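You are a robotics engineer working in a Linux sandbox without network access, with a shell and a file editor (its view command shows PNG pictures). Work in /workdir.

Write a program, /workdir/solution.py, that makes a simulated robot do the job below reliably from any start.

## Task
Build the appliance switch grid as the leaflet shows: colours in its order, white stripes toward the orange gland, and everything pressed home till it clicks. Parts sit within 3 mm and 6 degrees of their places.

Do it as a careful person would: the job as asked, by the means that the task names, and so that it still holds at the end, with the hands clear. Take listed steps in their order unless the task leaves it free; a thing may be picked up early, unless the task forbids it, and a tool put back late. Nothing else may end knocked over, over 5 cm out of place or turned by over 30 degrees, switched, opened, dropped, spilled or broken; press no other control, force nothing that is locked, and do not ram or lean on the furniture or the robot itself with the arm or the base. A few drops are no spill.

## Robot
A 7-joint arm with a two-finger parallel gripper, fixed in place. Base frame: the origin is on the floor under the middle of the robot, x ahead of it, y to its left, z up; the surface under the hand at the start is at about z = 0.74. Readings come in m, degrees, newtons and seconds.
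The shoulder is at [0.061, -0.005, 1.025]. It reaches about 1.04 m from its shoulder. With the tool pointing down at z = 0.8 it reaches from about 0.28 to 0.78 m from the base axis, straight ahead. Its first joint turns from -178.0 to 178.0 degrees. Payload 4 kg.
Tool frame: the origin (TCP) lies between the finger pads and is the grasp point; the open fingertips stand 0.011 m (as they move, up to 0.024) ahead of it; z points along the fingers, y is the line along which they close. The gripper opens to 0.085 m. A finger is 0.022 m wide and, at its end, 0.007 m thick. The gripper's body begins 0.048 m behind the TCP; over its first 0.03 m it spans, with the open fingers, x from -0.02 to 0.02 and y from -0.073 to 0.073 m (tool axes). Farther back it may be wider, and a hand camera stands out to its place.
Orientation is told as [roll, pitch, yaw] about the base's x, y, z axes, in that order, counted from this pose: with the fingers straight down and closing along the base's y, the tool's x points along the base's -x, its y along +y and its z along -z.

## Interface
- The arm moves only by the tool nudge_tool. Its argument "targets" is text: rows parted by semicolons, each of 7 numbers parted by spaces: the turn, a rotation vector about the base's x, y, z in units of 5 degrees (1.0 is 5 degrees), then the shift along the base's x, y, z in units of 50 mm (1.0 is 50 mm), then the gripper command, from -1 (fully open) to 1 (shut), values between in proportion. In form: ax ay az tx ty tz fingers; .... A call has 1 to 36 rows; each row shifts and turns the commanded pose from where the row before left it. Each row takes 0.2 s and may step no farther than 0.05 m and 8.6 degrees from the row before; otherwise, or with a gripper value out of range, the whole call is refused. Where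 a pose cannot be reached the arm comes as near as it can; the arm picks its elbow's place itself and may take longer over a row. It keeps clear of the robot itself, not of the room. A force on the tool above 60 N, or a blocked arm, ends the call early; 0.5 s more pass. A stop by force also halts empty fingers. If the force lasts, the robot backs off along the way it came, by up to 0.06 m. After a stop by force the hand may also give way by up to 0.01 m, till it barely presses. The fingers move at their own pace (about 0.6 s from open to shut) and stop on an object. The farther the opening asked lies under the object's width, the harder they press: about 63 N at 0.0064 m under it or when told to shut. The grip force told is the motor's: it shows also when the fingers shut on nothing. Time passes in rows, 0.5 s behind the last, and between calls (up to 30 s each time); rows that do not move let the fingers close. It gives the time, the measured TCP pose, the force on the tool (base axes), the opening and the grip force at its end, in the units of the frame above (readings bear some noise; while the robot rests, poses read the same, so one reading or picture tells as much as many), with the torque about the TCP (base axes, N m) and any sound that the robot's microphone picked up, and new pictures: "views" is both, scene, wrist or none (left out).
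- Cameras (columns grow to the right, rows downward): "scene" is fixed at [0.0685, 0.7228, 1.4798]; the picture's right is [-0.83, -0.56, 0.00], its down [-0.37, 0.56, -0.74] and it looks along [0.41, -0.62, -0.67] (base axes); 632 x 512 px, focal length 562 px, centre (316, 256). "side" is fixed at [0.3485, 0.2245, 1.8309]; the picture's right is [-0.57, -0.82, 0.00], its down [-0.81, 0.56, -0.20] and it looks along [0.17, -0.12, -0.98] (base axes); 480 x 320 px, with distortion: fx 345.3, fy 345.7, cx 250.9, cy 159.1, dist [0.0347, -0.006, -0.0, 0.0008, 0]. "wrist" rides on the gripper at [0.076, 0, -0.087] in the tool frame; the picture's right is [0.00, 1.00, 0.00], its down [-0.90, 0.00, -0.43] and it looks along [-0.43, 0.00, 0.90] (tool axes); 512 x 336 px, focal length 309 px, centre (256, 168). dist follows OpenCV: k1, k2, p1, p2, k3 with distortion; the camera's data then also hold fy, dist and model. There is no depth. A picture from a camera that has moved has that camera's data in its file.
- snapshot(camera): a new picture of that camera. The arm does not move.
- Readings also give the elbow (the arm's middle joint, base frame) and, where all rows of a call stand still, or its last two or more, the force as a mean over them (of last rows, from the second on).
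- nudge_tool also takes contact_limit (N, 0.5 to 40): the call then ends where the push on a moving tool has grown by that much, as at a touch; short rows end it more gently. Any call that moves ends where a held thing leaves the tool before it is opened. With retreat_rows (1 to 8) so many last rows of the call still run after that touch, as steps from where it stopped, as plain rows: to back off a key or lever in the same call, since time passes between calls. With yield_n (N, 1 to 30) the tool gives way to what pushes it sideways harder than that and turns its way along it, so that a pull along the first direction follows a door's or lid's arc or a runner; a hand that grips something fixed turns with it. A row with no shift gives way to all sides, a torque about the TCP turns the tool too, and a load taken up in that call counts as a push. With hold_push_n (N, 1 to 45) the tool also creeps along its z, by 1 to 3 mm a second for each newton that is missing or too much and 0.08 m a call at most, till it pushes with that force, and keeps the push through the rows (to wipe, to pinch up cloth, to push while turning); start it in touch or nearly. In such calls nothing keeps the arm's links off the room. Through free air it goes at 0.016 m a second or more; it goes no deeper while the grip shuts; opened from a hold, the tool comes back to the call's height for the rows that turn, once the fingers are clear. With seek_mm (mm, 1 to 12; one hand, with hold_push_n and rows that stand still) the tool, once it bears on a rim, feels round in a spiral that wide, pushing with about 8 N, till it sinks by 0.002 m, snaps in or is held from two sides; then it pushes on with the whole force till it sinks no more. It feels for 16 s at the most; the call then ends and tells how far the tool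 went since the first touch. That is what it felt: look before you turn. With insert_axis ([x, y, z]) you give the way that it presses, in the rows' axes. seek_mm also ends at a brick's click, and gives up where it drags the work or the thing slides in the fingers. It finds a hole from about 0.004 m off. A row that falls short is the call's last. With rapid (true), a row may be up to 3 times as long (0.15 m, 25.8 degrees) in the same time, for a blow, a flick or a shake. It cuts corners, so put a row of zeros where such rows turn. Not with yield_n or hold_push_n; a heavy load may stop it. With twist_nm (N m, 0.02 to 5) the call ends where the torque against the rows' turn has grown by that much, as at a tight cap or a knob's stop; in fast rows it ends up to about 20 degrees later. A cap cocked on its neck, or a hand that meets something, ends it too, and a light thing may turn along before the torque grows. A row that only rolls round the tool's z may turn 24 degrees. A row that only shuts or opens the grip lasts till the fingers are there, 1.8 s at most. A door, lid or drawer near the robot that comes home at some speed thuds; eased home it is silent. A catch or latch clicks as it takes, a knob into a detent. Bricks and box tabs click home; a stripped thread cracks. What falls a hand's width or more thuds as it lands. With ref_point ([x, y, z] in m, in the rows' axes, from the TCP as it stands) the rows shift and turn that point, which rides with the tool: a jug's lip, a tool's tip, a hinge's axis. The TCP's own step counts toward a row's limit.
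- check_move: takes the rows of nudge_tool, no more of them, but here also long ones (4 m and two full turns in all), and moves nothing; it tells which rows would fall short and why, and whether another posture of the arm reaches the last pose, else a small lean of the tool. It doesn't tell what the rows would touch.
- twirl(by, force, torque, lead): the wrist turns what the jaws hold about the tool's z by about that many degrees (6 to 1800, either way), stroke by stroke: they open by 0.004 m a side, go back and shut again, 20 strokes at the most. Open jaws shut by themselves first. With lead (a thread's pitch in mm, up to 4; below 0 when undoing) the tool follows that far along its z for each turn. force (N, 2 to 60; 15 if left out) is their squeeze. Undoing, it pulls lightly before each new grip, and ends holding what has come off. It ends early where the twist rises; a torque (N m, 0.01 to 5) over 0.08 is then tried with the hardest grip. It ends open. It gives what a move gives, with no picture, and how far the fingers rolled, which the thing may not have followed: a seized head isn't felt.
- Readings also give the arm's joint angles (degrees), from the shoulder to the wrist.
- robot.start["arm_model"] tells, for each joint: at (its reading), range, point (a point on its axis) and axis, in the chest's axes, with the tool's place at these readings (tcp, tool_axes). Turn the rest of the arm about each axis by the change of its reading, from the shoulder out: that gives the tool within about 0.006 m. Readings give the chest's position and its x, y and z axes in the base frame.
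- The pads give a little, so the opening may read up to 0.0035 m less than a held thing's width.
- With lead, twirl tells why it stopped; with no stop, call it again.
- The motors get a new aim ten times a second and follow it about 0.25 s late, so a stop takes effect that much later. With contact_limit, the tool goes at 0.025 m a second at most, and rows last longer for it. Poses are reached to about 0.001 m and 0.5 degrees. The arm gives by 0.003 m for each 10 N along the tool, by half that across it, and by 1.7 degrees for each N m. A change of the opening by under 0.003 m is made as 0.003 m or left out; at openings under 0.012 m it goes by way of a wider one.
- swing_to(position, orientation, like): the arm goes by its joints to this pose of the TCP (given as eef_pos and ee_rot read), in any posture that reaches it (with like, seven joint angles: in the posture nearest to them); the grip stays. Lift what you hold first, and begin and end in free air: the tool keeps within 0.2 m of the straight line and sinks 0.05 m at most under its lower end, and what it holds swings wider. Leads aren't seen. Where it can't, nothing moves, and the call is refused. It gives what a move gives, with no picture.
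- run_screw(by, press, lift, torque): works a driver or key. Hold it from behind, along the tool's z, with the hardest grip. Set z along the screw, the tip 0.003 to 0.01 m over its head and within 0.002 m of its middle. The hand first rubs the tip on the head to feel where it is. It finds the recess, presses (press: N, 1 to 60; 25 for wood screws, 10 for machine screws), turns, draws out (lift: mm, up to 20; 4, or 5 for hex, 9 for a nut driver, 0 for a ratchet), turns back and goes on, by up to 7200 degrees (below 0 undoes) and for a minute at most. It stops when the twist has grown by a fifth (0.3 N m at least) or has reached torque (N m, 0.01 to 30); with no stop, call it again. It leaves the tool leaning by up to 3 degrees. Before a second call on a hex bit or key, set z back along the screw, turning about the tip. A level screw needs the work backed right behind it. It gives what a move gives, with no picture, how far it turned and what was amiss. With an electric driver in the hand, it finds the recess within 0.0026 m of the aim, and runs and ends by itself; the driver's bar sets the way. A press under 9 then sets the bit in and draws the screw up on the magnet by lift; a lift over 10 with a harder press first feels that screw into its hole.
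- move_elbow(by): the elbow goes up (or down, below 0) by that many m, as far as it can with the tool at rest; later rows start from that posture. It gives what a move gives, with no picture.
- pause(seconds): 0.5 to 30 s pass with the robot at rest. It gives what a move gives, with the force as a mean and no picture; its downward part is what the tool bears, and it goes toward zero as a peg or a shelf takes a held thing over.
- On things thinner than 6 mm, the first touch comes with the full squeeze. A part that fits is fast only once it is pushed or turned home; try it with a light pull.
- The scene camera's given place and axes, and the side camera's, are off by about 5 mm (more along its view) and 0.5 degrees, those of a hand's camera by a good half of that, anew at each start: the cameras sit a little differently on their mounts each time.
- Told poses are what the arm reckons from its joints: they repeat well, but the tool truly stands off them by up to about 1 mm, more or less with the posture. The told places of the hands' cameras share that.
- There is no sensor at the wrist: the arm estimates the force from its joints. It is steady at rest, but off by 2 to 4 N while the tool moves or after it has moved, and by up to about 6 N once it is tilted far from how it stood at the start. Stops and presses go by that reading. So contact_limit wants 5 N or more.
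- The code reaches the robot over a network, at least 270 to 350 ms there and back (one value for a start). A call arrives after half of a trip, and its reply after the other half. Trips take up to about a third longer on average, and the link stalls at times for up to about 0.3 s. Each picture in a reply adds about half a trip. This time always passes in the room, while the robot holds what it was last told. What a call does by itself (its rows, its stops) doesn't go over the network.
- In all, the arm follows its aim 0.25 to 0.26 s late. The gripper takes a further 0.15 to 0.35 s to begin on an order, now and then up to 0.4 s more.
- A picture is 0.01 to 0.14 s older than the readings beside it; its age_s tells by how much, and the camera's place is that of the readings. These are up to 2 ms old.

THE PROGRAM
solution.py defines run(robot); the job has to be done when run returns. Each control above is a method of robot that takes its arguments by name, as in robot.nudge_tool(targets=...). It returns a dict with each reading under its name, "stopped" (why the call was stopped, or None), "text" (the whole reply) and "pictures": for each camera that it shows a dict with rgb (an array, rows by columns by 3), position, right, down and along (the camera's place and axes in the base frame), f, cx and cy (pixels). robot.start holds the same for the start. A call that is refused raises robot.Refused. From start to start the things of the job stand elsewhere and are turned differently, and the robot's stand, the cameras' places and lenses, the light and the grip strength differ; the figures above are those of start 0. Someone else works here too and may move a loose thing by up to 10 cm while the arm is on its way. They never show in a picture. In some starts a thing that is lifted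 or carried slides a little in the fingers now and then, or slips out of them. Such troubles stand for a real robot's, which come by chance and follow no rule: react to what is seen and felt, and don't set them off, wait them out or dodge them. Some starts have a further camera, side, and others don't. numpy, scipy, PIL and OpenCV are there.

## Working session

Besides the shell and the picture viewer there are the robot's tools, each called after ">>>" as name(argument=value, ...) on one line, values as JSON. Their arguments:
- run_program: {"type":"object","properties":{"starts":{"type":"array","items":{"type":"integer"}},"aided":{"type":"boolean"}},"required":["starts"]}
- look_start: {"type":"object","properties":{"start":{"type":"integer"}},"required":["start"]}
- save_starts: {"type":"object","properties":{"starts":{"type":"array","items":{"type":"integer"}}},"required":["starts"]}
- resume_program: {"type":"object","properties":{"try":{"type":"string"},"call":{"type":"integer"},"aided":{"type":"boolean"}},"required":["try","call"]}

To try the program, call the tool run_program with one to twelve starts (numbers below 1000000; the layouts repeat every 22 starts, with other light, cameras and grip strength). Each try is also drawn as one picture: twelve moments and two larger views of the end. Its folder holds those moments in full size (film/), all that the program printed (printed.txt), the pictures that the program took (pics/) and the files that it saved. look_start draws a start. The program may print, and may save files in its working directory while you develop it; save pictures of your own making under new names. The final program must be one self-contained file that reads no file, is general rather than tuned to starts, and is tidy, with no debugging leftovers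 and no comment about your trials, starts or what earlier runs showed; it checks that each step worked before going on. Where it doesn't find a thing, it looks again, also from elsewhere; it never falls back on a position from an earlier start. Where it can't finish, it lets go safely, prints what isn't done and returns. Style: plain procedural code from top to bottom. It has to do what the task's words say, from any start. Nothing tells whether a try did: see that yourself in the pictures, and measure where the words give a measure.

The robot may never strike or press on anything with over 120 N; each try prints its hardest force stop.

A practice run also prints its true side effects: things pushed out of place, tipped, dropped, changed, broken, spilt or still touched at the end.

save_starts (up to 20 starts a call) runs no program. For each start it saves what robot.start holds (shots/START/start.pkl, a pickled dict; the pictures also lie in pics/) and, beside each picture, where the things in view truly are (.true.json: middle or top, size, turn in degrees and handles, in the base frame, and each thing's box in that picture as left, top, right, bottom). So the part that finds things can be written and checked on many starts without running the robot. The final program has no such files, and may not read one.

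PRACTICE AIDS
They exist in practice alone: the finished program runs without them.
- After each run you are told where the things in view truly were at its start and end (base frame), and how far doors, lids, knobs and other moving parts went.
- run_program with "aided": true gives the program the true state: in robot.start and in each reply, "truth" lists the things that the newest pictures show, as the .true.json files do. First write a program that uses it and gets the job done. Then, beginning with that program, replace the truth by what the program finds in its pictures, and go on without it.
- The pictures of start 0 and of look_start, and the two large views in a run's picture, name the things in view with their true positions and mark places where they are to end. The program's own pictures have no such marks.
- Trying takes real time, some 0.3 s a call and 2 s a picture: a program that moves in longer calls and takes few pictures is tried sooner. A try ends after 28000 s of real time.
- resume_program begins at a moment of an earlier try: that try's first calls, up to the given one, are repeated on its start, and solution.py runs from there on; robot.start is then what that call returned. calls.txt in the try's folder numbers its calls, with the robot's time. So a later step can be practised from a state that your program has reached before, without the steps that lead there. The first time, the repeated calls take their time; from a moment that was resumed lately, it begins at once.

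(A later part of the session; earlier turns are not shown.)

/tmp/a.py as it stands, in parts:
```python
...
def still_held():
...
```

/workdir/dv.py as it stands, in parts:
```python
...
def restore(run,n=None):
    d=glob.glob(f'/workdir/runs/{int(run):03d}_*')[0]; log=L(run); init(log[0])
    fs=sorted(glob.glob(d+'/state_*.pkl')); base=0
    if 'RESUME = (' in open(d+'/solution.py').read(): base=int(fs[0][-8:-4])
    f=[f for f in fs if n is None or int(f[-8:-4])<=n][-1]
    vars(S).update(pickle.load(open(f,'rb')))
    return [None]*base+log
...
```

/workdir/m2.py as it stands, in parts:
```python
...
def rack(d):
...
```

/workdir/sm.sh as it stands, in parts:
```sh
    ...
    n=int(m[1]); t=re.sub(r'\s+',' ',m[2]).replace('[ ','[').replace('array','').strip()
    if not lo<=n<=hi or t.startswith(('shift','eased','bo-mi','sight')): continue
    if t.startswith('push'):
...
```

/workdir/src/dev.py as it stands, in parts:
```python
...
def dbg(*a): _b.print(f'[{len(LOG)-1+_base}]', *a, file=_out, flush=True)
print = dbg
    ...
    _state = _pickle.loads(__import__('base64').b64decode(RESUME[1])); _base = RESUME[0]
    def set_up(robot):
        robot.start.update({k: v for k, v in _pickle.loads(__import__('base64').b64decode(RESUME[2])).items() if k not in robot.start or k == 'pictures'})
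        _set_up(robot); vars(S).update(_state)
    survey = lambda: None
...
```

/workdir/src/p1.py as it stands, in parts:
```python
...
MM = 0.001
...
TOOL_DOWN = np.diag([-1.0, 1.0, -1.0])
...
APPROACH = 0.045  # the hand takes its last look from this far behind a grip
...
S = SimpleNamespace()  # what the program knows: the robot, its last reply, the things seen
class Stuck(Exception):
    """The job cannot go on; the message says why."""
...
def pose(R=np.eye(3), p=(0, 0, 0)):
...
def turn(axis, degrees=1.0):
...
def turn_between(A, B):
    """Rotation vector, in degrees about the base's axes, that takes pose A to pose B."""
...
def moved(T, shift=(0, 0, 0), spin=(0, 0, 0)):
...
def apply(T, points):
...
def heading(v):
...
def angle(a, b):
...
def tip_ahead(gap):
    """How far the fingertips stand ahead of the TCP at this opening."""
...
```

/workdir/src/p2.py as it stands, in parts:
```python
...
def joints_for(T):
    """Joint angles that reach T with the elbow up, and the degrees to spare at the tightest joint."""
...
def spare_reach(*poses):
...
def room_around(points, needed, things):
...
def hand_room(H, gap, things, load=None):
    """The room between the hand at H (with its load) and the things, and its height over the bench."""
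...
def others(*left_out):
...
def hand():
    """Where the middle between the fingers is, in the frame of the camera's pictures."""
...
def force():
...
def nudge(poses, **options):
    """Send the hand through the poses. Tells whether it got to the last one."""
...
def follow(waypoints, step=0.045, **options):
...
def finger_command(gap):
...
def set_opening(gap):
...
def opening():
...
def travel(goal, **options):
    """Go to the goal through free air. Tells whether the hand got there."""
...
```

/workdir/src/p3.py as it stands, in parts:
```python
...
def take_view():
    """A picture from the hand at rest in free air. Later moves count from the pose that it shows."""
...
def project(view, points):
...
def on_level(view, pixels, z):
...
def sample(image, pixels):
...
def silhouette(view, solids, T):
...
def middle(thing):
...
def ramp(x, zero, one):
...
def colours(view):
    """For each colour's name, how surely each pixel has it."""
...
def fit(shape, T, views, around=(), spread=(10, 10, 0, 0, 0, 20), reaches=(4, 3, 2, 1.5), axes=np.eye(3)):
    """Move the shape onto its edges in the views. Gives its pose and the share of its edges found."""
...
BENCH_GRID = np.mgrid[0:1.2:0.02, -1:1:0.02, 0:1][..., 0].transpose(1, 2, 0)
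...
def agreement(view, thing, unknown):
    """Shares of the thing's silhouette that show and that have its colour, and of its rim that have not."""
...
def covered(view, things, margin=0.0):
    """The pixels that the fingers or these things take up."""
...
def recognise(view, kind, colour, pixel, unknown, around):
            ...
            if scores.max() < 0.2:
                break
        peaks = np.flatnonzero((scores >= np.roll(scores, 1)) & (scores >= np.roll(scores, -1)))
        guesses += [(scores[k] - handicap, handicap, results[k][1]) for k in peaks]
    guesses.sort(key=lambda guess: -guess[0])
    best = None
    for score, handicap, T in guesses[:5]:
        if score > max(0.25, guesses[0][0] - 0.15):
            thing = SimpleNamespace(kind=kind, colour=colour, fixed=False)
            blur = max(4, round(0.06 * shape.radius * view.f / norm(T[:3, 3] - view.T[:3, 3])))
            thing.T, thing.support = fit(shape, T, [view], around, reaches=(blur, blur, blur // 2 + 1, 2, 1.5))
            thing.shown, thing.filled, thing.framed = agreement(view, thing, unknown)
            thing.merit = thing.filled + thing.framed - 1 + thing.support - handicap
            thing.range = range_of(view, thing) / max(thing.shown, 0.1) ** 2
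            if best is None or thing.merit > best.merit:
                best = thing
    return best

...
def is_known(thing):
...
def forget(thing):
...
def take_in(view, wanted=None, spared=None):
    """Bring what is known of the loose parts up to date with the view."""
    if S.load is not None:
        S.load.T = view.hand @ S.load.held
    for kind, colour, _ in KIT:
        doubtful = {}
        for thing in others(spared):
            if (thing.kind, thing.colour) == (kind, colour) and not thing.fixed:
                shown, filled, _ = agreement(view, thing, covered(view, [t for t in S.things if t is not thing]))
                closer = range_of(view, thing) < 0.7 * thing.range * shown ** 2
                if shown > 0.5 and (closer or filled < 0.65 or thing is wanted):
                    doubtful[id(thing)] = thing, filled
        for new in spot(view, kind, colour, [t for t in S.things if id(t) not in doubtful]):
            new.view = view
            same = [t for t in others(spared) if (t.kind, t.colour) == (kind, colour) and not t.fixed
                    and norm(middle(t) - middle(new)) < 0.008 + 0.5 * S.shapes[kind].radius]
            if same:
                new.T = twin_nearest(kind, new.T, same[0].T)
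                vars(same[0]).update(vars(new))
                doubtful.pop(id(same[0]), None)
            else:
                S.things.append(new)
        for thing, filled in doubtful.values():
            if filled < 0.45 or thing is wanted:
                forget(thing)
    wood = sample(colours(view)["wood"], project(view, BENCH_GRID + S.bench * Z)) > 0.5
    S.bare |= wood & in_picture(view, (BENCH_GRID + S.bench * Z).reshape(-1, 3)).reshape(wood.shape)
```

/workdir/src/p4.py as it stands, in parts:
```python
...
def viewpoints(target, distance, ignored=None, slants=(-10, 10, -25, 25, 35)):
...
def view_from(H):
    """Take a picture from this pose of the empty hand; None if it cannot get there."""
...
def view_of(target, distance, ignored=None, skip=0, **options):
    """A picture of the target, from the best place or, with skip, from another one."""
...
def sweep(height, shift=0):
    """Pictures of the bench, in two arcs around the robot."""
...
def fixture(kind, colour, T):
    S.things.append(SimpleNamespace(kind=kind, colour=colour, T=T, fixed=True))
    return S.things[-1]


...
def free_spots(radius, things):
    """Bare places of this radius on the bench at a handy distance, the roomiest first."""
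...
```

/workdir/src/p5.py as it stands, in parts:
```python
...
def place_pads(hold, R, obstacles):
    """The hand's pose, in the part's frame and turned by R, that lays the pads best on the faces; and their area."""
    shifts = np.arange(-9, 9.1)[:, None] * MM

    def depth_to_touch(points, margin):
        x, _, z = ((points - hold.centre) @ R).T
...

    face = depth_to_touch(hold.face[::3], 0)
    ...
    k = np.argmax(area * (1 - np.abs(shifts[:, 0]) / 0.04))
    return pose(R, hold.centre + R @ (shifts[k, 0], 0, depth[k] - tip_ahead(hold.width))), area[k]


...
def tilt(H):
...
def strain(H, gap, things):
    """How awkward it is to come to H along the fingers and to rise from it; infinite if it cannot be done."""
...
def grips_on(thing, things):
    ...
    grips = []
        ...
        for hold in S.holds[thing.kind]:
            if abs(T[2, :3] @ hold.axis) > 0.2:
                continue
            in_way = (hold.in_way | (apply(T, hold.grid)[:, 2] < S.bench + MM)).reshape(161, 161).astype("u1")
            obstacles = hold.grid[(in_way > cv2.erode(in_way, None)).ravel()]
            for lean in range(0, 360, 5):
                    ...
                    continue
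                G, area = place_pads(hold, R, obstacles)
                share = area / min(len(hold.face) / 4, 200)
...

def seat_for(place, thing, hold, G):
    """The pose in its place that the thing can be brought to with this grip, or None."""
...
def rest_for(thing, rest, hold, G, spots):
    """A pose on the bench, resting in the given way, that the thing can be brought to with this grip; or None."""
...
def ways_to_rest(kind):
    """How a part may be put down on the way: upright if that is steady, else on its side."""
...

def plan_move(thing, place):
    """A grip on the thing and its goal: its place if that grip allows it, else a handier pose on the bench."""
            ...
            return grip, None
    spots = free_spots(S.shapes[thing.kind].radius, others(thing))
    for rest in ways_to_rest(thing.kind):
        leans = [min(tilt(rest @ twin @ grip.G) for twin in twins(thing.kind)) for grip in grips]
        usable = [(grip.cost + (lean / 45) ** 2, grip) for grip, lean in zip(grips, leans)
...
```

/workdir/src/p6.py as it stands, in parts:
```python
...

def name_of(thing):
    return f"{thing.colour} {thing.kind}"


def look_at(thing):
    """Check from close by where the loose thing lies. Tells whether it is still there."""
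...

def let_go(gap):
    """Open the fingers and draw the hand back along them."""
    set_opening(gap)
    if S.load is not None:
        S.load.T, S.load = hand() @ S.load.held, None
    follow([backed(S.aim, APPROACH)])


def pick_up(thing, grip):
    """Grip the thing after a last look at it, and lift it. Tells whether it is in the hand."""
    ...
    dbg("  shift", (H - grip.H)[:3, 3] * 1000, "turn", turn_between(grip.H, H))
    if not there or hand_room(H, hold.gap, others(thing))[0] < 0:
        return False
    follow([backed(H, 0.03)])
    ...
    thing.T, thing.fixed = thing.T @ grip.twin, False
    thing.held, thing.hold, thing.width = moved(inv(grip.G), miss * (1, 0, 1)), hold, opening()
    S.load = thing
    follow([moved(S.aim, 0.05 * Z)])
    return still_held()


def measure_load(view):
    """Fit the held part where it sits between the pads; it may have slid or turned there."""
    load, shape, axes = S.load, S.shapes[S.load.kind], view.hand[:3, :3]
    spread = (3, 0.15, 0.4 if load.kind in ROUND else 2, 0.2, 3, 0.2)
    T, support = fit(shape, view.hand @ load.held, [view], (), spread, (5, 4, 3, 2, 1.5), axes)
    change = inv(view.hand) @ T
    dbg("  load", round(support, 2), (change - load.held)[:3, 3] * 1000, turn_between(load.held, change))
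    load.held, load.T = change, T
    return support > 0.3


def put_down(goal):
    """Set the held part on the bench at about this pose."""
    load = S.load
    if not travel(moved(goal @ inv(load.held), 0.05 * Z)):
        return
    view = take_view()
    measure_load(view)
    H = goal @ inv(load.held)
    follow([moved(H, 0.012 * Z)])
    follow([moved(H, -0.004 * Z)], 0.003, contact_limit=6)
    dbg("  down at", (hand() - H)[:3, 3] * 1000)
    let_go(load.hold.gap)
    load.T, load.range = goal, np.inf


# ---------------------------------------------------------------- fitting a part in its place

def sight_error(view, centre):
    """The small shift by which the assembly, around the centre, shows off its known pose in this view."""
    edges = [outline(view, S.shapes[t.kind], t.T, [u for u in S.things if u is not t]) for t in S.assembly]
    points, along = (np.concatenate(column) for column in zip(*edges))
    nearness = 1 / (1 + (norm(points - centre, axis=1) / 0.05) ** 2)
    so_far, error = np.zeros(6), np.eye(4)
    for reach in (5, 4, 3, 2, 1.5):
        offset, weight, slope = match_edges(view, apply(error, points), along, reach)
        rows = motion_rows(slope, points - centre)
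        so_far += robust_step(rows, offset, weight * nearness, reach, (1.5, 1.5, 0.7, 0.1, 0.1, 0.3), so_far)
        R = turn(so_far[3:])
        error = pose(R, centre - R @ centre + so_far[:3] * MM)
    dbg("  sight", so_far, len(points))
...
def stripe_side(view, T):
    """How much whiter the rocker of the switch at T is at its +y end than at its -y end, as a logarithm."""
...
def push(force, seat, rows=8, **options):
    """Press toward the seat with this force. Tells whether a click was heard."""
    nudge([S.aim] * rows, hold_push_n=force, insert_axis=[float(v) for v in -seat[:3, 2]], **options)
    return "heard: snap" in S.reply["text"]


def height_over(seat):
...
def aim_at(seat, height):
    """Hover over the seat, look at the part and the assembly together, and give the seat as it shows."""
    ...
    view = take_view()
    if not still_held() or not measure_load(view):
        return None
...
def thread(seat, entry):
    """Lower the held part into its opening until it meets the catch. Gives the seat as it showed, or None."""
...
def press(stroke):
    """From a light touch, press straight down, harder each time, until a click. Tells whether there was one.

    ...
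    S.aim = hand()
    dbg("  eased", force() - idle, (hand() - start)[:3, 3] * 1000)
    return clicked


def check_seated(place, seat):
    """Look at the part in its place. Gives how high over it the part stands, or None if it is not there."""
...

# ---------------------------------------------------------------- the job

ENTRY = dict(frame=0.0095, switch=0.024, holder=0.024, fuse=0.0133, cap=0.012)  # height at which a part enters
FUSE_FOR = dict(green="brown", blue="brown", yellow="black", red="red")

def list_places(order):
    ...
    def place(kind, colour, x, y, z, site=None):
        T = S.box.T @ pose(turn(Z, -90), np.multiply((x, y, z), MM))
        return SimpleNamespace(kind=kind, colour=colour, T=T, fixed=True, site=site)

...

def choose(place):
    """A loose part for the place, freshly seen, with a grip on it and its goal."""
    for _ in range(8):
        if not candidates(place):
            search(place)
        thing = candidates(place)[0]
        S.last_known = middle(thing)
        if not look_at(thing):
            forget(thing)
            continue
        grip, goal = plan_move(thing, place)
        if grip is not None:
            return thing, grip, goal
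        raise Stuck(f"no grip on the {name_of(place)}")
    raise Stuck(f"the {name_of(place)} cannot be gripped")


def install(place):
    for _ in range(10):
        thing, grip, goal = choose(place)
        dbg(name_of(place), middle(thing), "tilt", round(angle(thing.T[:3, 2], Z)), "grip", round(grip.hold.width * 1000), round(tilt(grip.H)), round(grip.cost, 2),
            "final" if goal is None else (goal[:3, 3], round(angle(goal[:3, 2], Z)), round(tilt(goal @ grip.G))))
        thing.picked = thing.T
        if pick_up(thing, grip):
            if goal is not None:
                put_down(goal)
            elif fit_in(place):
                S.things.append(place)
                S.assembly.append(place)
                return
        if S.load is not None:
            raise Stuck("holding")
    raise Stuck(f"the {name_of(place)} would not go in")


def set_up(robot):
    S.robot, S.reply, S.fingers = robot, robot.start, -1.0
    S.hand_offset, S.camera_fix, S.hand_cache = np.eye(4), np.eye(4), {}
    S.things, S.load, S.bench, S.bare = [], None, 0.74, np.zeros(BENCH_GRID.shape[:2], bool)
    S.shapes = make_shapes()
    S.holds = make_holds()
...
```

```bash
cd /workdir && python3 - <<'E'
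def sub(f,a,b,n=1):
    s=open(f).read(); assert a in s,(f,a); open(f,'w').write(s.replace(a,b,n))
sub('src/p3.py','''            thing = SimpleNamespace(kind=kind, colour=colour, fixed=False)
''','''            thing = SimpleNamespace(kind=kind, colour=colour, fixed=False, tumbled=False)
''')
sub('src/p3.py','''            if (thing.kind, thing.colour) == (kind, colour) and not thing.fixed:''','''            if (thing.kind, thing.colour) == (kind, colour) and not thing.fixed and not thing.tumbled:''')
sub('src/p4.py','''SimpleNamespace(kind=kind, colour=colour, T=T, fixed=True))''','''SimpleNamespace(kind=kind, colour=colour, T=T, fixed=True, tumbled=False))''')
sub('src/p5.py','''            if abs(T[2, :3] @ hold.axis) > 0.2:
                continue
            in_way = (hold.in_way | (apply(T, hold.grid)[:, 2] < S.bench + MM)).reshape(161, 161).astype("u1")
''','''            slope = abs(T[2, :3] @ hold.axis)
            if slope > (0.8 if thing.tumbled else 0.2):
                continue
            lowest = apply(T, hold.grid)[:, 2] - slope * (hold.gap / 2 + 0.007)
            in_way = (hold.in_way | (lowest < S.bench + MM)).reshape(161, 161).astype("u1")
''')
s=open('src/p5.py').read()
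a=s.index('                G, area = place_pads(hold, R, obstacles)'); b=s.index('def seat_for')
s=s[:a]+'''                for (G, area), flip in itertools.product(place_pads(hold, R, obstacles), (0, 180)):
                    G, share = G @ pose(turn(Z, flip)), area / min(len(hold.face) / 4, 200)
                    H = T @ G
                    if share > 0.12 and spare_reach(H) > 2:
                        cost = (tilt(H) / 45) ** 2 + 3 * ramp(share, 0.9, 0.1) + abs(joints_for(H)[0][6]) / 500
                        grips.append(SimpleNamespace(hold=hold, twin=twin, G=G, H=H, cost=cost + (not hold.final)))
    possible = []
    for grip in sorted(grips, key=lambda grip: grip.cost)[:1500]:
        grip.cost += strain(grip.H, grip.hold.gap, things)
        if grip.cost < np.inf:
            possible.append(grip)
        if len(possible) == 300:
            break
    return sorted(possible, key=lambda grip: grip.cost)


'''+s[b:]
s=s.replace('''    """The hand's pose, in the part's frame and turned by R, that lays the pads best on the faces; and their area."""''',
'''    """Poses of the hand, in the part's frame and turned by R, that lay the pads on the faces; each with that area.

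    The first lays them on best. The second stays farther back, for when something is in the way.
    """''')
s=s.replace('''    return pose(R, hold.centre + R @ (shifts[k, 0], 0, depth[k] - tip_ahead(hold.width))), area[k]
''','''    return [(pose(R, hold.centre + R @ (shifts[k, 0], 0, deep - tip_ahead(hold.width))), 0.75 * (face[k] < deep).sum())
            for deep in (depth[k], depth[k] - 0.004)]
''')
s=s.replace('''    spots = free_spots(S.shapes[thing.kind].radius, others(thing))
    for rest in ways_to_rest(thing.kind):
        leans''','''    spots = free_spots(S.shapes[thing.kind].radius, others(thing))
    for rest in ways_to_rest(thing.kind):
        leans''')
open('src/p5.py','w').write(s)
E
cat src/p5.py | sed -n 30,100p; cat t3.py
```

```text
                       make_hold(kind, X, (0, 0, -8), 21.5, 12)]
    holds["holder"].append(make_hold("holder", Z, (0, 0, -5.25), 37.5, 12))
    return holds


def place_pads(hold, R, obstacles):
    """Poses of the hand, in the part's frame and turned by R, that lay the pads on the faces; each with that area.

    The first lays them on best. The second stays farther back, for when something is in the way.
    """
    shifts = np.arange(-9, 9.1)[:, None] * MM

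    def depth_to_touch(points, margin):
        x, _, z = ((points - hold.centre) @ R).T
        return z - margin + np.interp((np.abs(x - shifts) - margin) / MM, (8, 10.1, 11, 11.1), (0, 0.9, 3, 1000)) * MM

    face = depth_to_touch(hold.face[::3], 0)
    depth = np.minimum(depth_to_touch(obstacles, MM).min(1), 0.012)
    area = 0.75 * (face < depth[:, None]).sum(1)
    k = np.argmax(area * (1 - np.abs(shifts[:, 0]) / 0.04))
    return [(pose(R, hold.centre + R @ (shifts[k, 0], 0, deep - tip_ahead(hold.width))), 0.75 * (face[k] < deep).sum())
            for deep in (depth[k], depth[k] - 0.004)]


def backed(H, distance):
    return moved(H, -distance * H[:3, 2])


def tilt(H):
    return angle(H[:3, 2], -Z)


def strain(H, gap, things):
    """How awkward it is to come to H along the fingers and to rise from it; infinite if it cannot be done."""
    spare = spare_reach(H, backed(H, APPROACH), moved(H, 0.05 * Z))
    if spare < 2:
        return np.inf
    room, height = np.min([hand_room(backed(H, back), gap, things) for back in (0, 0.015, 0.03, APPROACH)], axis=0)
    if room < 1.5 * MM or height < 0.8 * MM:
        return np.inf
    return (tilt(H) / 45) ** 2 + 2 * ramp(spare, 20, 2) + 2 * ramp(room, 0.008, 0.001)


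def grips_on(thing, things):
    """All ways to grip the thing where it lies among the things, the best first."""
    grips = []
    for twin in twins(thing.kind) if thing.kind in ROUND else [np.eye(4)]:
        T = thing.T @ twin
        for hold in S.holds[thing.kind]:
            slope = abs(T[2, :3] @ hold.axis)
            if slope > (0.8 if thing.tumbled else 0.2):
                continue
            lowest = apply(T, hold.grid)[:, 2] - slope * (hold.gap / 2 + 0.007)
            in_way = (hold.in_way | (lowest < S.bench + MM)).reshape(161, 161).astype("u1")
            obstacles = hold.grid[(in_way > cv2.erode(in_way, None)).ravel()]
            for lean in range(0, 360, 5):
                z = turn(hold.axis, lean) @ -hold.plane[0]
                R = np.c_[np.cross(hold.axis, z), hold.axis, z]
                if tilt(T @ pose(R)) > 61:
                    continue
                for (G, area), flip in itertools.product(place_pads(hold, R, obstacles), (0, 180)):
                    G, share = G @ pose(turn(Z, flip)), area / min(len(hold.face) / 4, 200)
                    H = T @ G
                    if share > 0.12 and spare_reach(H) > 2:
                        cost = (tilt(H) / 45) ** 2 + 3 * ramp(share, 0.9, 0.1) + abs(joints_for(H)[0][6]) / 500
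                        grips.append(SimpleNamespace(hold=hold, twin=twin, G=G, H=H, cost=cost + (not hold.final)))
    possible = []
    for grip in sorted(grips, key=lambda grip: grip.cost)[:1500]:
        grip.cost += strain(grip.H, grip.hold.gap, things)
        if grip.cost < np.inf:
            possible.append(grip)
from dv import *
log=L(14); t0=time.time(); init(log[0]); print('init',time.time()-t0)
for k,hs in S.holds.items(): print(k,[(round(h.width*1000),len(h.face)//4) for h in hs])
S.bare=np.ones(BENCH_GRID.shape[:2],bool)
def add(kind,colour,x,y,yaw,R=np.eye(3),h=0):
    t=fixture(kind,colour,pose(turn(Z,yaw),(x,y,0))@resting(kind,R,h)); return t
S.box=add('box','mixed',.67,.1486,0); S.box.T=pose(p=(.67,.1486,.74))
add('leaflet','white',.951,.164,-79,turn(X,60)); rack=add('rack','brown',.77,-.106,90)
for c,x,y,yaw in [('green',.5546,-.2122,-175),('red',.656,-.309,115),('blue',.4075,.0066,99),('yellow',.552,.123,-11)]: add('switch',c,x,y,yaw,turn(Y,-85))
for x,y,yaw in [(.7037,.006,-92),(.561,-.062,0),(.491,.028,-26),(.786,.04,70)]: add('holder','white',x,y,yaw,turn(Y,-85))
for x,y,yaw in [(.645,.316,-10),(.4756,.392,149)]: add('frame','grey',x,y,yaw)
for x,y in [(.727,.388),(.551,.263),(.8575,.472),(.848,.577)]: add('cap','black',x,y,0)
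add('plate','white',.655,.521,90,h=.0248); add('stand','brown',.655,.521,90)
for c,y in zip(['brown','red','brown','black'],[-.173,-.128,-.083,-.038]): add('fuse',c,.77,y,0)
places=list_places(list(SWITCH_COLOURS))
for t in list(S.things):
    pl=[p for p in places if (p.kind,p.colour)==(t.kind,t.colour)]
    if not pl: continue
    t0=time.time(); grip,goal=plan_move(t,pl[0])
    if grip is None: print(name_of(t),'NONE'); continue
    tip=apply(grip.G,[0,0,tip_ahead(grip.hold.width)])*1000
    print(name_of(t),middle(t)[:2],'w',round(grip.hold.width*1000),'tilt',round(tilt(grip.H)),'cost',round(grip.cost,2),'tip',tip.round(1),'final' if goal is None else (goal[:2,3].round(2),round(angle(goal[:3,2],Z)),round(tilt(goal@grip.G))),round(time.time()-t0,1))
```

```bash
cd /workdir && python3 - <<'E'
def sub(f,a,b,n=1):
    s=open(f).read(); assert a in s,(f,a); open(f,'w').write(s.replace(a,b,n))
sub('src/p5.py','''                for (G, area), flip in itertools.product(place_pads(hold, R, obstacles), (0, 180)):''','''                for (shallow, (G, area)), flip in itertools.product(enumerate(place_pads(hold, R, obstacles)), (0, 180)):''')
sub('src/p5.py','''                        cost = (tilt(H) / 45) ** 2 + 3 * ramp(share, 0.9, 0.1) + abs(joints_for(H)[0][6]) / 500
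''','''                        cost = (tilt(H) / 45) ** 2 + 3 * ramp(share, 0.7, 0.1) + abs(joints_for(H)[0][6]) / 500 + shallow
''')
sub('src/p5.py','''def plan_move(thing, place):''','''def rest_for_load():
    """A free place on the bench for the held part, as it sits in the fingers; or None."""
    load = S.load
    spots = free_spots(S.shapes[load.kind].radius, others())
    for rest in ways_to_rest(load.kind):
        goal = rest_for(load, rest, load.hold, inv(load.held), spots)[1]
        if goal is not None:
            return goal
    return None


def plan_move(thing, place):''')
s=open('src/p6.py').read()
a=s.index('def name_of'); b=s.index('def let_go')
s=s[:a]+'''def name_of(thing):
    return f"{thing.colour} {thing.kind}"


'''+s[b:]
s=s.replace('''    set_opening(gap)
    if S.load is not None:
        S.load.T, S.load = hand() @ S.load.held, None
''','''    if S.load is not None:
        S.load.T, S.load.range, S.load = hand() @ S.load.held, np.inf, None
    set_opening(gap)
''')
s=s.replace('''    if not there or hand_room(H, hold.gap, others(thing))[0] < 0:
        return False''','''    thing.tumbled = False
    if not there or hand_room(H, hold.gap, others(thing))[0] < 0:
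        return False''')
s=s.replace('''    thing.held, thing.hold, thing.width = moved(inv(grip.G), miss * (1, 0, 1)), hold, opening()
    S.load = thing
    follow([moved(S.aim, 0.05 * Z)])
    return still_held()
''','''    thing.held, thing.hold, thing.trail = moved(inv(grip.G), miss * (1, 0, 1)), hold, []
    S.load = thing
    follow([moved(S.aim, 0.05 * Z)])
    return True
''')
a=s.index('def measure_load'); b=s.index('# ---------------------------------------------------------------- fitting a part')
s=s[:a]+'''def measure_load(view):
    """Fit the held part where it sits between the pads; it may have slid or turned there."""
    load, shape, axes = S.load, S.shapes[S.load.kind], view.hand[:3, :3]
    spread, best = (3, 0.15, 2, 0.2, 3, 0.2), (-1, 0, None)
    for x, z, spin in itertools.product(range(-12, 13, 3), range(-6, 13, 3), (0, -12, 12)):
        R = turn(Y, spin)
        start = pose(R, (x * MM, 0, z * MM) + (np.eye(3) - R) @ apply(load.held, load.hold.centre)) @ load.held
        T, support = fit(shape, view.hand @ start, [view], (), spread, (5, 4, 3, 2, 1.5), axes)
        change = inv(view.hand) @ T
        doubt = norm((change - load.held)[:3, 3]) / 0.1 + norm(turn_between(load.held, change)) / 150
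        best = max(best, (support - doubt, support, change), key=lambda entry: entry[0])
        if abs(x) + abs(z) + abs(spin) == 0:
            dbg("  plain", round(support, 2), (change - load.held)[:3, 3] * 1000, turn_between(load.held, change))
    _, support, change = best
    dbg("  load", round(support, 2), (change - load.held)[:3, 3] * 1000, turn_between(load.held, change))
    if support > 0.4:
        load.held = change
    load.T = view.hand @ load.held
    return support > 0.4


def put_down(goal):
    """Set the held part on the bench: at about this pose, or else wherever there is room."""
    load = S.load
    for attempt in range(4):
        goal = rest_for_load() if goal is None else goal
        if goal is not None and travel(moved(goal @ inv(load.held), 0.05 * Z)):
            margin = 0.006 if measure_load(take_view()) else 0.025
            H = goal @ inv(load.held)
            follow([moved(H, (margin + 0.006) * Z)])
            follow([moved(H, -margin * Z)], 0.003, contact_limit=6)
            dbg("  down at", (hand() - H)[:3, 3] * 1000)
            if (hand() - H)[2, 3] < margin or attempt == 3:
                let_go(load.hold.gap)
                load.T = goal
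                return
        if goal is not None:
            S.bare &= norm((BENCH_GRID - goal[:3, 3])[..., :2], axis=2) > 0.03
        goal = None
    raise Stuck(f"there is no place to put the {name_of(load)} down")


def find_dropped():
    """Clear the hand, and look for the part along the way that it was carried."""
    load, S.load = S.load, None
    forget(load)
    follow([moved(S.aim, 0.06 * Z)])
    search(load.kind, load.colour, [point for leg in load.trail[::-1] for point in leg])


'''+s[b:]
s=s.replace('''    nudge([S.aim] * rows, hold_push_n=force, insert_axis=[float(v) for v in -seat[:3, 2]], **options)
    return "heard: snap" in S.reply["text"]
''','''    nudge([S.aim] * rows, hold_push_n=force, insert_axis=[float(v) for v in -seat[:3, 2]], **options)
''').replace('''    """Press toward the seat with this force. Tells whether a click was heard."""''','''    """Push toward the seat with this force."""''')
s=s.replace('''    if not still_held() or not measure_load(view):''','''    if not measure_load(view):''')
s=s.replace('''harder each time, until a click. Tells whether there was one.''','''harder each time, until a click.''')
s=s.replace('''    dbg("  eased", force() - idle, (hand() - start)[:3, 3] * 1000)
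    return clicked
''','''    dbg("  eased", force() - idle, (hand() - start)[:3, 3] * 1000)
''')
a=s.index('def check_seated'); b=s.index('# ---------------------------------------------------------------- the job')
s=s[:a]+'''def look_in_place(kind, seat):
    """Look at the part that was let go at its seat. Gives its pose, or None, and the seat as it shows."""
    view = take_view()
    error = sight_error(view, seat[:3, 3])
    fits = [fit(S.shapes[kind], moved(error @ seat, height * MM * Z), [view], S.assembly, (0.7, 0.7, 2, 0.5, 0.5, 1),
                (5, 4, 3, 2, 1.5)) for height in range(0, 19, 3)]
    T, support = max(fits, key=lambda pair: pair[1] - (pair[0] - seat)[2, 3] / 0.1)
    dbg("  seated", round(support, 2), (T - error @ seat)[:3, 3] * 1000, turn_between(error @ seat, T))
    return T if support > 0.3 else None, error @ seat


def press_from_above(kind, T, seen):
    """Press the part that stands at T down to its seat with the fingertips."""
    gap, level = PRESS_ON[kind]
    H = pose(turn(Z, heading(S.aim[:3, 0]) + 180) @ TOOL_DOWN, apply(seen, (0, 0, level + tip_ahead(gap))))
    proud = max(0, (T - seen)[2, 3])
    S.fingers = finger_command(gap)
    follow([moved(H, (proud + 0.02) * Z)])
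    set_opening(gap)
    follow([moved(H, -0.002 * Z)], 0.003, contact_limit=6)
    height = (hand() - H)[2, 3]
    dbg("  fingertips at", height * 1000)
    if height < ENTRY[kind] - 0.003:
        press(height)
    else:  # it rides on something: draw it over its seat
        follow([moved(S.aim, (seen - T)[:3, 3] * (1, 1, 0), turn_between(T, seen) * Z)], 0.001)
    follow([moved(H, (APPROACH + 0.015) * Z)])


def lower_plate(seat):
    """The fingers cannot follow the plate down between the switches, so it is let go just above its seat."""
    seen = aim_at(seat, 0.024)
    if seen is not None:
        tips = (seen @ inv(S.load.held))[2, 3] - tip_ahead(opening())
        H = moved(seen @ inv(S.load.held), (seen[2, 3] + 0.0225 - tips) * Z)
        follow([moved(H, 0.006 * Z)])
        follow([H], 0.003, contact_limit=7)
        dbg("  release at", round(height_over(seen) * 1000, 1), (hand() - H)[:2, 3] * 1000)
    return seen


def fit_in(place):
    """Bring the held part home in its place. Tells whether it is."""
    load, kind, clicks = S.load, S.load.kind, S.clicks
    seat = seat_for(place, load, load.hold, inv(load.held))
    if kind == "switch":
        view = take_view()
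        side = stripe_side(view, load.T) if measure_load(view) else 0
        dbg("  stripe", side)
        seat = place.T @ pose(turn(Z, 0 if side > 0 else 180)) if abs(side) > 0.25 else None
    if seat is None:
        return False
    seen = lower_plate(seat) if kind == "plate" else thread(seat, ENTRY[kind])
    if seen is None:
        return False
    if kind not in ("fuse", "plate"):
        press(height_over(seen))
    let_go(load.hold.width + (0.006 if kind == "plate" else 0.009))
    forget(load)
    for _ in range(5):
        T, seen = look_in_place(kind, seat)
        if T is None:
            search(kind, load.colour, [seat[:3, 3]])
            return False
        if (T - seen)[2, 3] < 0.003 and (kind == "fuse" or S.clicks > clicks):
            return True
        press_from_above(kind, T, seen)
    raise Stuck(f"the {name_of(place)} did not click home")


'''+s[b:]
s=s.replace('''ENTRY = dict(frame=0.0095, switch=0.024, holder=0.024, fuse=0.0133, cap=0.012)  # height at which a part enters
''','''# the height over its seat at which a part enters; the opening and the level at which fingertips can press on it
ENTRY = dict(frame=0.0095, switch=0.024, holder=0.024, fuse=0.0133, cap=0.012, plate=0.006)
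PRESS_ON = dict(frame=(0.0494, 0.01), switch=(0.031, 0.003), holder=(0.031, 0.003), fuse=(0, 0.0253), cap=(0, 0.0154),
                plate=(0, 0.016))
''')
s=s.replace('''T=T, fixed=True, site=site)''','''T=T, fixed=True, tumbled=False, site=site)''')
a=s.index('def choose'); b=s.index('def set_up')
s=s[:a]+'''def choose(place):
    """A loose part for the place, freshly seen, with a grip on it and its goal; or a part that is in its way."""
    passed_over = []
    for _ in range(12):
        if not loose(place.kind, place.colour):
            search(place.kind, place.colour, [])
        parts = [t for t in loose(place.kind, place.colour) if not any(t is other for other in passed_over)]
        if not parts:
            near = [(norm(middle(t) - middle(passed_over[0])) - S.shapes[t.kind].radius, t) for t in others(*passed_over)]
            parts = [t for gap, t in sorted(near, key=lambda pair: pair[0]) if gap < 0.12 and not t.fixed]
        if not parts:
            break
        thing = parts[0]
        if not look_at(thing):
            forget(thing)
            x, y, _ = middle(thing)
            if not loose(place.kind, place.colour):
                search(thing.kind, thing.colour, [np.array([x + dx, y + dy, 0]) for dx, dy in AROUND])
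            continue
        grip, goal = plan_move(thing, place if name_of(thing) == name_of(place) else None)
        if grip is not None:
            return thing, grip, goal
        passed_over.append(thing)
    raise Stuck(f"the {name_of(place)} cannot be gripped")


def install(place):
    for _ in range(14):
        thing, grip, goal = choose(place)
        dbg(name_of(thing), middle(thing), "tilt", round(angle(thing.T[:3, 2], Z)), "merit", round(getattr(thing, "merit", 0), 2), "grip", round(grip.hold.width * 1000), round(tilt(grip.H)), round(grip.cost, 2), "final" if goal is None else (goal[:3, 3], round(angle(goal[:3, 2], Z)), round(tilt(goal @ grip.G))))
        try:
            if pick_up(thing, grip) and goal is None and fit_in(place):
                S.things.append(place)
                S.assembly.append(place)
                return
            if S.load is not None:
                put_down(goal)
        except Dropped:
            print(f"The {name_of(thing)} slipped out of the fingers.")
            find_dropped()
    raise Stuck(f"the {name_of(place)} would not go in")


'''+s[b:]
s=s.replace('''    S.robot, S.reply, S.fingers = robot, robot.start, -1.0
''','''    S.robot, S.reply, S.fingers, S.clicks = robot, robot.start, -1.0, 0
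''')
open('src/p6.py','w').write(s)

open('src/p4.py','a').write('''

# ---------------------------------------------------------------- looking at a part, and for one

AROUND = ((0, 0), (0.1, 0), (0, 0.1), (-0.1, 0), (0, -0.1))


def loose(kind, colour):
    """The parts of this sort that are still to be fitted, in the order in which to take them."""
    found = [t for t in S.things if (t.kind, t.colour) == (kind, colour) and not hasattr(t, "site")]
    return sorted(found, key=lambda t: norm(middle(t) - S.shoulder) - 0.3 * (t.T[2, 2] > 0.9) - t.tumbled)


def look_alikes(colour):
    """The known things that show this colour."""
    shows = dict(leaflet=[colour], box=["black", "grey", "brown"], frame=["black", "grey"], rack=["brown", "black"],
                 cap=["black", "grey"], fuse=["white", "grey", "black"])
    return [t for t in S.things if colour == t.colour or colour in shows.get(t.kind, ())]


def views_around(target, distance):
    """Pictures of the target from three sides."""
    poses = [H for slant in (-10, -30, 25) for H in itertools.islice(viewpoints(target, distance, slants=(slant,)), 5)]
    chosen = poses[:1]
    while 0 < len(chosen) < min(3, len(poses)):
        chosen.append(max(poses, key=lambda H: min(angle((H @ S.mount)[:3, 2], (C @ S.mount)[:3, 2]) for C in chosen)))
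    return [view for view in map(view_from, chosen) if view is not None]


def cut_out(view, evidence, point, radius):
    """A small picture of the evidence around the point, with its own camera data."""
    scale = 22 * norm(point - view.T[:3, 3]) / (view.f * radius)
    corner = 40 - scale * project(view, point)
    smooth = cv2.GaussianBlur(evidence, (0, 0), 0.5 / scale)
    return SimpleNamespace(T=view.T, f=view.f * scale, centre=view.centre * scale + corner,
                           rgb=cv2.warpAffine(smooth, np.c_[scale * np.eye(2), corner], (81, 81)))


def tumbled_pose(kind, colour, point, views):
    """The part near the point, in whatever pose best explains the views; None if there is none."""
    shape, rng = S.shapes[kind], np.random.default_rng(0)
    unknown = [covered(view, look_alikes(colour), 0.001) for view in views]
    evidence = [((2 * colours(view)[colour] - 1) * ~mask).astype("f4") for view, mask in zip(views, unknown)]
    grid = (point * (1, 1, 0) + S.bench * Z
            + np.mgrid[-0.04:0.041:0.003, -0.04:0.041:0.003, 0.003:0.1:0.003].reshape(3, -1).T)
    blurs = [0.4 * shape.radius * view.f / norm(point - view.T[:3, 3]) for view in views]
    point = grid[sum(sample(cv2.GaussianBlur(e, (0, 0), blur), project(view, grid)[None])[0]
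                     for view, e, blur in zip(views, evidence, blurs)).argmax()]
    cuts = [cut_out(view, e, point, shape.radius) for view, e in zip(views, evidence)]

    def rated(R, centre):
        T = pose(R, centre - R @ shape.middle)
        return sum(cut.rgb[silhouette(cut, shape.solids, T) > 0].sum() for cut in cuts), R, centre

    guesses = sorted((rated(R, point) for R in Rotation.random(400, rng).as_matrix()), key=lambda guess: -guess[0])
    best = None
    for guess in guesses[:24]:
        for size in np.geomspace(1, 0.1, 120):
            spin, shift = rng.normal(size=(2, 3)) * size
            trial = rated(turn(spin, 12) @ guess[1], guess[2] + shift * 0.08 * shape.radius)
            guess = trial if trial[0] > guess[0] else guess
        thing = SimpleNamespace(kind=kind, colour=colour, fixed=False, tumbled=True, view=views[-1], range=np.inf)
        T = pose(guess[1], guess[2] - guess[1] @ shape.middle)
        thing.T, thing.support = fit(shape, T, views, S.things, (3, 3, 3, 8, 8, 8), (6, 5, 4, 3, 2, 1.5))
        _, filled, framed = np.mean([agreement(view, thing, mask) for view, mask in zip(views, unknown)], axis=0)
        points = apply(thing.T, shape.points)
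        room = min(room_around(points, 0, S.things), points[:, 2].min() - S.bench)
        thing.merit = filled + framed - 1 + thing.support - 0.5 * ramp(abs(room), 0.0015, 0.01)
        if best is None or thing.merit > best.merit:
            best = thing
    dbg("  tumbled", kind, middle(best), round(best.merit, 2), round(best.support, 2), best.T[2, :3])
    return best if best.merit > 1.1 else None


def study(kind, colour, point):
    """Look from several sides at a part that may lean or lie on something. Tells whether it was made out."""
    views = views_around(point + 0.01 * Z, 0.17 + 1.2 * S.shapes[kind].radius)
    thing = tumbled_pose(kind, colour, point, views) if len(views) > 1 else None
    if thing is not None:
        S.things.append(thing)
    return thing is not None


def strays(view, kind, colour):
    """Where the view shows patches of the colour, of about the part's size, that no known thing explains."""
    shape = S.shapes[kind]
    left = (colours(view)[colour] > 0.5) & ~covered(view, look_alikes(colour), 0.003)
    count, labels, _, centres = cv2.connectedComponentsWithStats(left.astype("u1"))
    areas = np.bincount(labels.ravel(), (left * view.pixel_area).ravel(), count)
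    least_area = 0.35 * np.sort(np.ptp(shape.corners, axis=0))[1] * shape.radius
    points = []
    for k in np.argsort(-areas)[:3]:
        if least_area < areas[k] < 6 * shape.radius ** 2:
            high, low = (on_level(view, centres[k], S.bench + height) for height in (0.065, 0.015))
            points.append(high if np.abs(apply(inv(S.box.T), high)[:2]).max() < 0.08 else low)
    return points


def views_over(points):
    """Pictures from over these points, and then of the whole bench."""
    done = []
    for point in points:
        target = point * (1, 1, 0) + (S.bench + 0.09) * Z
        if all(norm(target - other) > 0.08 for other in done):
            done.append(target)
            for H in itertools.islice(viewpoints(target, 0.22), 1):
                view = view_from(H)
                if view is not None:
                    yield view
    for height, shift in ((0.36, 0), (0.36, 9), (0.46, -9)):
        yield from sweep(height, shift)


def search(kind, colour, points):
    """Look for a part that has gone, first at these points."""
    known, studied = len(loose(kind, colour)), []
    for view in views_over(points):
        take_in(view)
        if len(loose(kind, colour)) > known:
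            return
        for point in strays(view, kind, colour):
            if len(studied) < 6 and all(norm(point - other) > 0.03 for other in studied):
                studied.append(point)
                if study(kind, colour, point):
                    return
    raise Stuck(f"a {colour} {kind} is not to be found")


def stands_in_rack(fuse, view):
    S.rack.T, _ = fit(S.shapes["rack"], S.rack.T, [view], others(S.rack), (2, 2, 0, 0, 0, 1))
    fuse.T, support = fit(S.shapes["fuse"], S.rack.T @ fuse.slot, [view], others(fuse), (0.3, 0.3, 0, 0, 0, 0), (2, 1.5))
    fuse.view = view
    dbg("in rack", round(support, 2))
    return support > 0.3


def look_at(thing):
    """Check from close by how the loose thing lies. Tells whether it is still there."""
    if thing.tumbled:
        return True
    for skip in (0, 1):
        view = view_of(middle(thing), 0.17 + 1.2 * S.shapes[thing.kind].radius, thing, skip)
        if thing.fixed:
            return stands_in_rack(thing, view)
        take_in(view, wanted=thing)
        if not is_known(thing) or thing.view is view and thing.merit > 1.4:
            return is_known(thing)
    forget(thing)
    if study(thing.kind, thing.colour, middle(thing)) and S.things[-1].merit > thing.merit:
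        vars(thing).update(vars(S.things[-1]))
    S.things = [t for t in S.things if norm(middle(t) - middle(thing)) > 0.015 or t.kind != thing.kind] + [thing]
    return True
''')
E
sed -i "s/_set_up(robot); vars(S).update(_state)/_set_up(robot); vars(S).update(_state); [vars(t).setdefault('tumbled', False) for t in S.things + S.places]/" src/dev.py
sed -i "s/    vars(S).update(pickle.load(open(f,'rb')))/    vars(S).update(pickle.load(open(f,'rb'))); [vars(t).setdefault('tumbled', False) for t in S.things]/" dv.py
python3 t3.py | cut -c1-150
```

```text
init 3.0608136653900146
frame [(61, 413), (54, 764)]
plate [(61, 96), (61, 96), (61, 96), (61, 96)]
fuse [(6, 35)]
cap [(17, 68)]
switch [(26, 204), (42, 483), (22, 1296)]
holder [(26, 215), (42, 483), (22, 1312), (38, 471)]
green switch [ 0.5546 -0.2122] w 26 tilt 15 cost 0.88 tip [-8.1  0.  13.6] (array([ 0.54, -0.2 ]), 0, 70) 1.1
red switch [ 0.656 -0.309] w 26 tilt 0 cost 0.07 tip [-12.   0.  15.] (array([0.44, 0.24]), 85, 0) 0.4
blue switch [0.4075 0.0066] w 26 tilt 25 cost 1.65 tip [-7.9  0.  12.6] (array([0.44, 0.24]), 0, 60) 2.4
yellow switch [0.552 0.123] w 26 tilt 25 cost 2.85 tip [-7.9  0.  12.6] (array([0.44, 0.24]), 0, 60) 1.8
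white holder [0.7037 0.006 ] w 26 tilt 15 cost 0.55 tip [-8.1  0.  13.6] (array([0.44, 0.24]), 0, 70) 1.2
white holder [ 0.561 -0.062] w 26 tilt 15 cost 2.3 tip [-8.1  0.  13.6] (array([0.44, 0.24]), 0, 70) 1.6
white holder [0.491 0.028] w 26 tilt 20 cost 2.11 tip [-8.   0.  13.1] (array([0.44, 0.24]), 0, 65) 1.8
white holder [0.786 0.04 ] w 26 tilt 20 cost 0.9 tip [-8.   0.  13.1] (array([0.44, 0.24]), 0, 65) 1.4
grey frame [0.645 0.316] w 61 tilt 0 cost 0.1 tip [0.  0.  1.5] final 0.6
grey frame [0.4756 0.392 ] w 61 tilt 0 cost 0.03 tip [0.  0.  1.5] final 0.6
black cap [0.727 0.388] w 17 tilt 15 cost 0.22 tip [-3.1  0.   5.3] (array([ 0.66, -0.12]), 0, 15) 3.2
black cap [0.551 0.263] w 17 tilt 0 cost 0.03 tip [0. 0. 3.] final 2.8
black cap [0.8575 0.472 ] w 17 tilt 40 cost 2.57 tip [5.1 0.  9.1] (array([0.46, 0.24]), 0, 40) 1.7
black cap [0.848 0.577] w 17 tilt 55 cost 4.56 tip [ 7.4  0.  11.1] (array([0.46, 0.24]), 0, 55) 0.7
white plate [0.655 0.521] w 61 tilt 20 cost 1.54 tip [ 0.  27.5  7.5] (array([0.24, 0.48]), 0, 20) 0.6
brown fuse [ 0.77  -0.173] w 6 tilt 10 cost 0.53 tip [-1.5  0.  17.5] final 1.8
red fuse [ 0.77  -0.128] w 6 tilt 5 cost 0.44 tip [-0.3  0.  16.8] final 2.6
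brown fuse [ 0.77  -0.083] w 6 tilt 5 cost 0.44 tip [-0.3  0.  16.8] final 2.6
black fuse [ 0.77  -0.038] w 6 tilt 5 cost 0.53 tip [-0.3  0.  16.8] final 2.0
```

```bash
cd /workdir && python3 mk.py 21 178 && python3 -c "import ast;ast.parse(open('solution.py').read())"
```

```text
(no output)
```

>>> resume_program(try="021_start1", call=178)

```text
start 1: the program ran to its end; ended at 1129 s after 347 calls; force stops 0; side effects: none; picture: runs/022_start1/film.png
truly, at the start (base frame, m): brown fuse middle [0.77, -0.083, 0.753], turned -90.0 degrees; brown fuse middle [0.77, -0.173, 0.753], turned -90.0 degrees; black fuse middle [0.77, -0.038, 0.753], turned -90.0 degrees; red fuse middle [0.77, -0.128, 0.753], turned -90.0 degrees; grid frame middle [0.476, 0.393, 0.745], turned 149.0 degrees; grid frame middle [0.645, 0.317, 0.745], turned -9.0 degrees; washer switch middle [0.556, -0.211, 0.752], turned -175.0 degrees; fridge switch middle [0.408, 0.007, 0.752], turned 99.0 degrees; hood switch middle [0.551, 0.125, 0.752], turned -11.0 degrees; hob switch middle [0.657, -0.308, 0.752], turned 115.0 degrees; fuse holder middle [0.704, 0.008, 0.752], turned -92.0 degrees; fuse holder middle [0.492, 0.03, 0.752], turned -25.0 degrees; fuse holder middle [0.786, 0.042, 0.752], turned 70.0 degrees; fuse holder middle [0.561, -0.06, 0.752], turned -1.0 degrees; fuse cap middle [0.858, 0.473, 0.748], turned -15.0 degrees; fuse cap middle [0.727, 0.389, 0.748], turned -175.0 degrees
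truly, at the end (base frame, m): black fuse middle [0.77, -0.038, 0.753], turned -90.0 degrees; grid frame middle [0.7, 0.15, 0.791], turned 90.0 degrees; grid frame middle [0.64, 0.15, 0.791], turned -90.0 degrees; washer switch middle [0.7, 0.192, 0.793], turned -90.0 degrees; fridge switch middle [0.699, 0.164, 0.793], turned -90.0 degrees; hood switch middle [0.7, 0.136, 0.793], turned -90.0 degrees; hob switch middle [0.7, 0.108, 0.793], turned -90.0 degrees; fuse holder middle [0.64, 0.136, 0.791], turned -90.0 degrees; fuse holder middle [0.639, 0.192, 0.791], turned 90.0 degrees; fuse holder middle [0.786, 0.042, 0.752], turned 70.0 degrees; fuse holder middle [0.639, 0.164, 0.791], turned 90.0 degrees; fuse cap middle [0.858, 0.473, 0.748], turned -15.0 degrees; fuse cap middle [0.727, 0.389, 0.748], turned -175.0 degrees; fuse cap middle [0.551, 0.264, 0.748], turned 95.0 degrees; fuse cap middle [0.848, 0.578, 0.748], turned -109.0 degrees; cover plate middle [0.655, 0.522, 0.773], turned -90.0 degrees
```

```bash
cd /workdir; sed -i "s/t.startswith(('shift','eased','bo-mi','sight'))/t.startswith(('shift','eased','bo-mi','sight','plain'))/" sm.sh; ./sm.sh 22
```

```text
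[178] ===== 6 switch yellow clock 384.6
[181] yellow switch [0.55 0.12 0.75] tilt 85 merit 1.7 grip 26 15 2.07 (([0.46, 0.34, 0.76]), 0, 70) |last look 0.77 0.93
[190] The yellow switch slipped out of the fingers.
[197] yellow switch [0.55 0.12 0.75] tilt 85 merit 1.63 grip 42 5 1.05 (([0.46, 0.34, 0.75]), 85, 5) |last look 0.8 0.88 |load 0.8 [0.2 -0.1 0.4] [-0.0 0.0 -0.1] |down at [-0. 0.44 0.51]
[213] yellow switch [0.46 0.34 0.75] tilt 85 merit 1.63 grip 26 20 1.34 (([0.46, 0.34, 0.76]), 0, 65) |last look 0.82 0.94
[220] The yellow switch slipped out of the fingers.
[226] yellow switch [0.39 0.3 0.75] tilt 85 merit 1.57 grip 26 15 0.92 (([0.46, 0.34, 0.76]), 0, 70) |last look 0.76 0.95 |load 0.8 [-1.4 0.1 0.9] [-0. -0.5 0.1] |down at [0.51 0.24 -0.48]
[241] yellow switch [0.46 0.34 0.76] tilt 0 merit 1.45 grip 26 0 0.18 final |last look 0.73 0.92 |load 0.8 [-0.2 -0.0 0.2] [-0.1 0.9 -0. ] |stripe -1.65 |load 0.7 [0.2 -0.0 -0.3] [-0.1 -0.0 0.0] |touch at 15.6 [0.76 0.05] |click@41 |seated 0.7 [-0.1 -0.1 0.5] [-0.1 0.2 -0.3]
[261] ===== 7 switch red clock 584.4
[264] red switch [0.66 -0.31 0.75] tilt 85 merit 1.53 grip 26 0 0.07 (([0.46, 0.34, 0.75]), 85, 0) |last look 0.78 0.89 |load 0.7 [-0.2 -0.1 0.5] [-0.0 3.0 -0.1] |down at [0.47 -0.71 0.56]
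[280] red switch [0.46 0.34 0.75] tilt 85 merit 1.67 grip 26 20 1.34 (([0.46, 0.34, 0.76]), 0, 65) |last look 0.77 0.85 |load 0.8 [-0.8 0.0 0.3] [-0.0 -0.2 0.1] |down at [0.06 -1.02 0.29]
[297] red switch [0.46 0.34 0.76] tilt 0 merit 1.51 grip 26 0 0.18 final |last look 0.77 0.84 |load 0.7 [-0.4 -0.1 0.3 ] [0.0 0.7 -0.1] |stripe 0.81 |load 0.7 [0.1 0.0 0.2] [-0.1 0.8 0.0] |touch at 14.6 [0.95 -0.01] |click@41 |seated 0.7 [0.0 0.9 0.8] [-0.2 0.3 -0.4]
[317] ===== 8 holder white clock 711.5
[320] white holder [0.49 0.03 0.75] tilt 85 merit 1.61 grip 26 25 2.36 (([0.46, 0.34, 0.76]), 0, 60) |last look 0.68 0.92 |load 0.8 [0.8 -0.0 -1.1] [0. 0.4 -0.0] |down at [-0.11 0.03 1.6 ]
[340] white holder [0.46 0.34 0.76] tilt 0 merit 1.61 grip 26 0 0.18 final |last look 0.71 0.86 |load 0.8 [0.6 -0.1 -1.2] [-0.0 -0.9 -0.0] |touch at 14.8 [0.69 0.33] |click@33 |seated 0.7 [-0.5 0.7 2.2] [-0.4 0.2 -0.6]
[358] ===== 9 holder white clock 799.8
[362] white holder [0.56 -0.06 0.75] tilt 85 merit 1.59 grip 26 15 2.34 (([0.46, 0.34, 0.76]), 0, 70) |last look 0.79 0.78 |load 0.8 [-0.2 0. -0.8] [0.0 -0.1 -0.1] |down at [0.35 0.05 0.46]
[379] white holder [0.46 0.34 0.76] tilt 0 merit 1.6 grip 26 0 0.18 final |last look 0.75 0.89 |miss [0.43 0.61 -1.7 ] gap 0.03 |load 0.8 [1.4 0.0 -1.4] [-0.1 -1.1 0.0] |touch at 14.1 [0.92 0.79] |click@41 |seated 0.8 [-0.6 1.1 3.2] [-0.3 0.3 -0.2] |fingertips at -0.06 |click@54 blocked |seated 0.7 [-0.6 2.1 3.7] [-0.1 0.3 0.2] |fingertips at -0.40 |seated 0.7 [-0.2 0.8 1.7] [-0.5 0.2 -0.2]
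[424] ===== 10 holder white clock 932.9
[427] white holder [0.64 -0.07 0.75] tilt 85 merit 1.64 grip 26 15 0.59 (([0.58, -0.06, 0.76]), 0, 70) |last look 0.78 0.81 |load 0.8 [-0.5 -0.0 -0.8] [-0.0 0.1 -0. ] |down at [-0.38 0.49 0.65]
[442] white holder [0.58 -0.06 0.76] tilt 0 merit 1.53 grip 26 0 0.18 final |last look 0.79 0.92 |load 0.8 [0.5 -0.0 -1.1] [-0.1 0.2 0.1] |touch at 17.0 [0.73 0.32] |click@41 |seated 0.7 [-0.6 1.7 3.2] [-0.4 0.3 0.1] |fingertips at -0.51 |click@54 blocked |seated 0.7 [-0.6 1.9 3.9] [-0.5 0.3 -0.1] |fingertips at -0.14 |seated 0.7 [-0.5 1.7 3.7] [-0.4 0.3 0.0] |fingertips at -0.09 |seated 0.7 [-0.5 1.5 3.5] [-0.5 0.3 -0.2] |fingertips at 0.16 |seated 0.7 [-0.6 1.6 3.7] [-0.4 0.2 -0.2 ] |fingertips at -0.00
[524] Stopped: the white holder did not click home.
[525] real time 1094 in calls 1030 pictures 57
```

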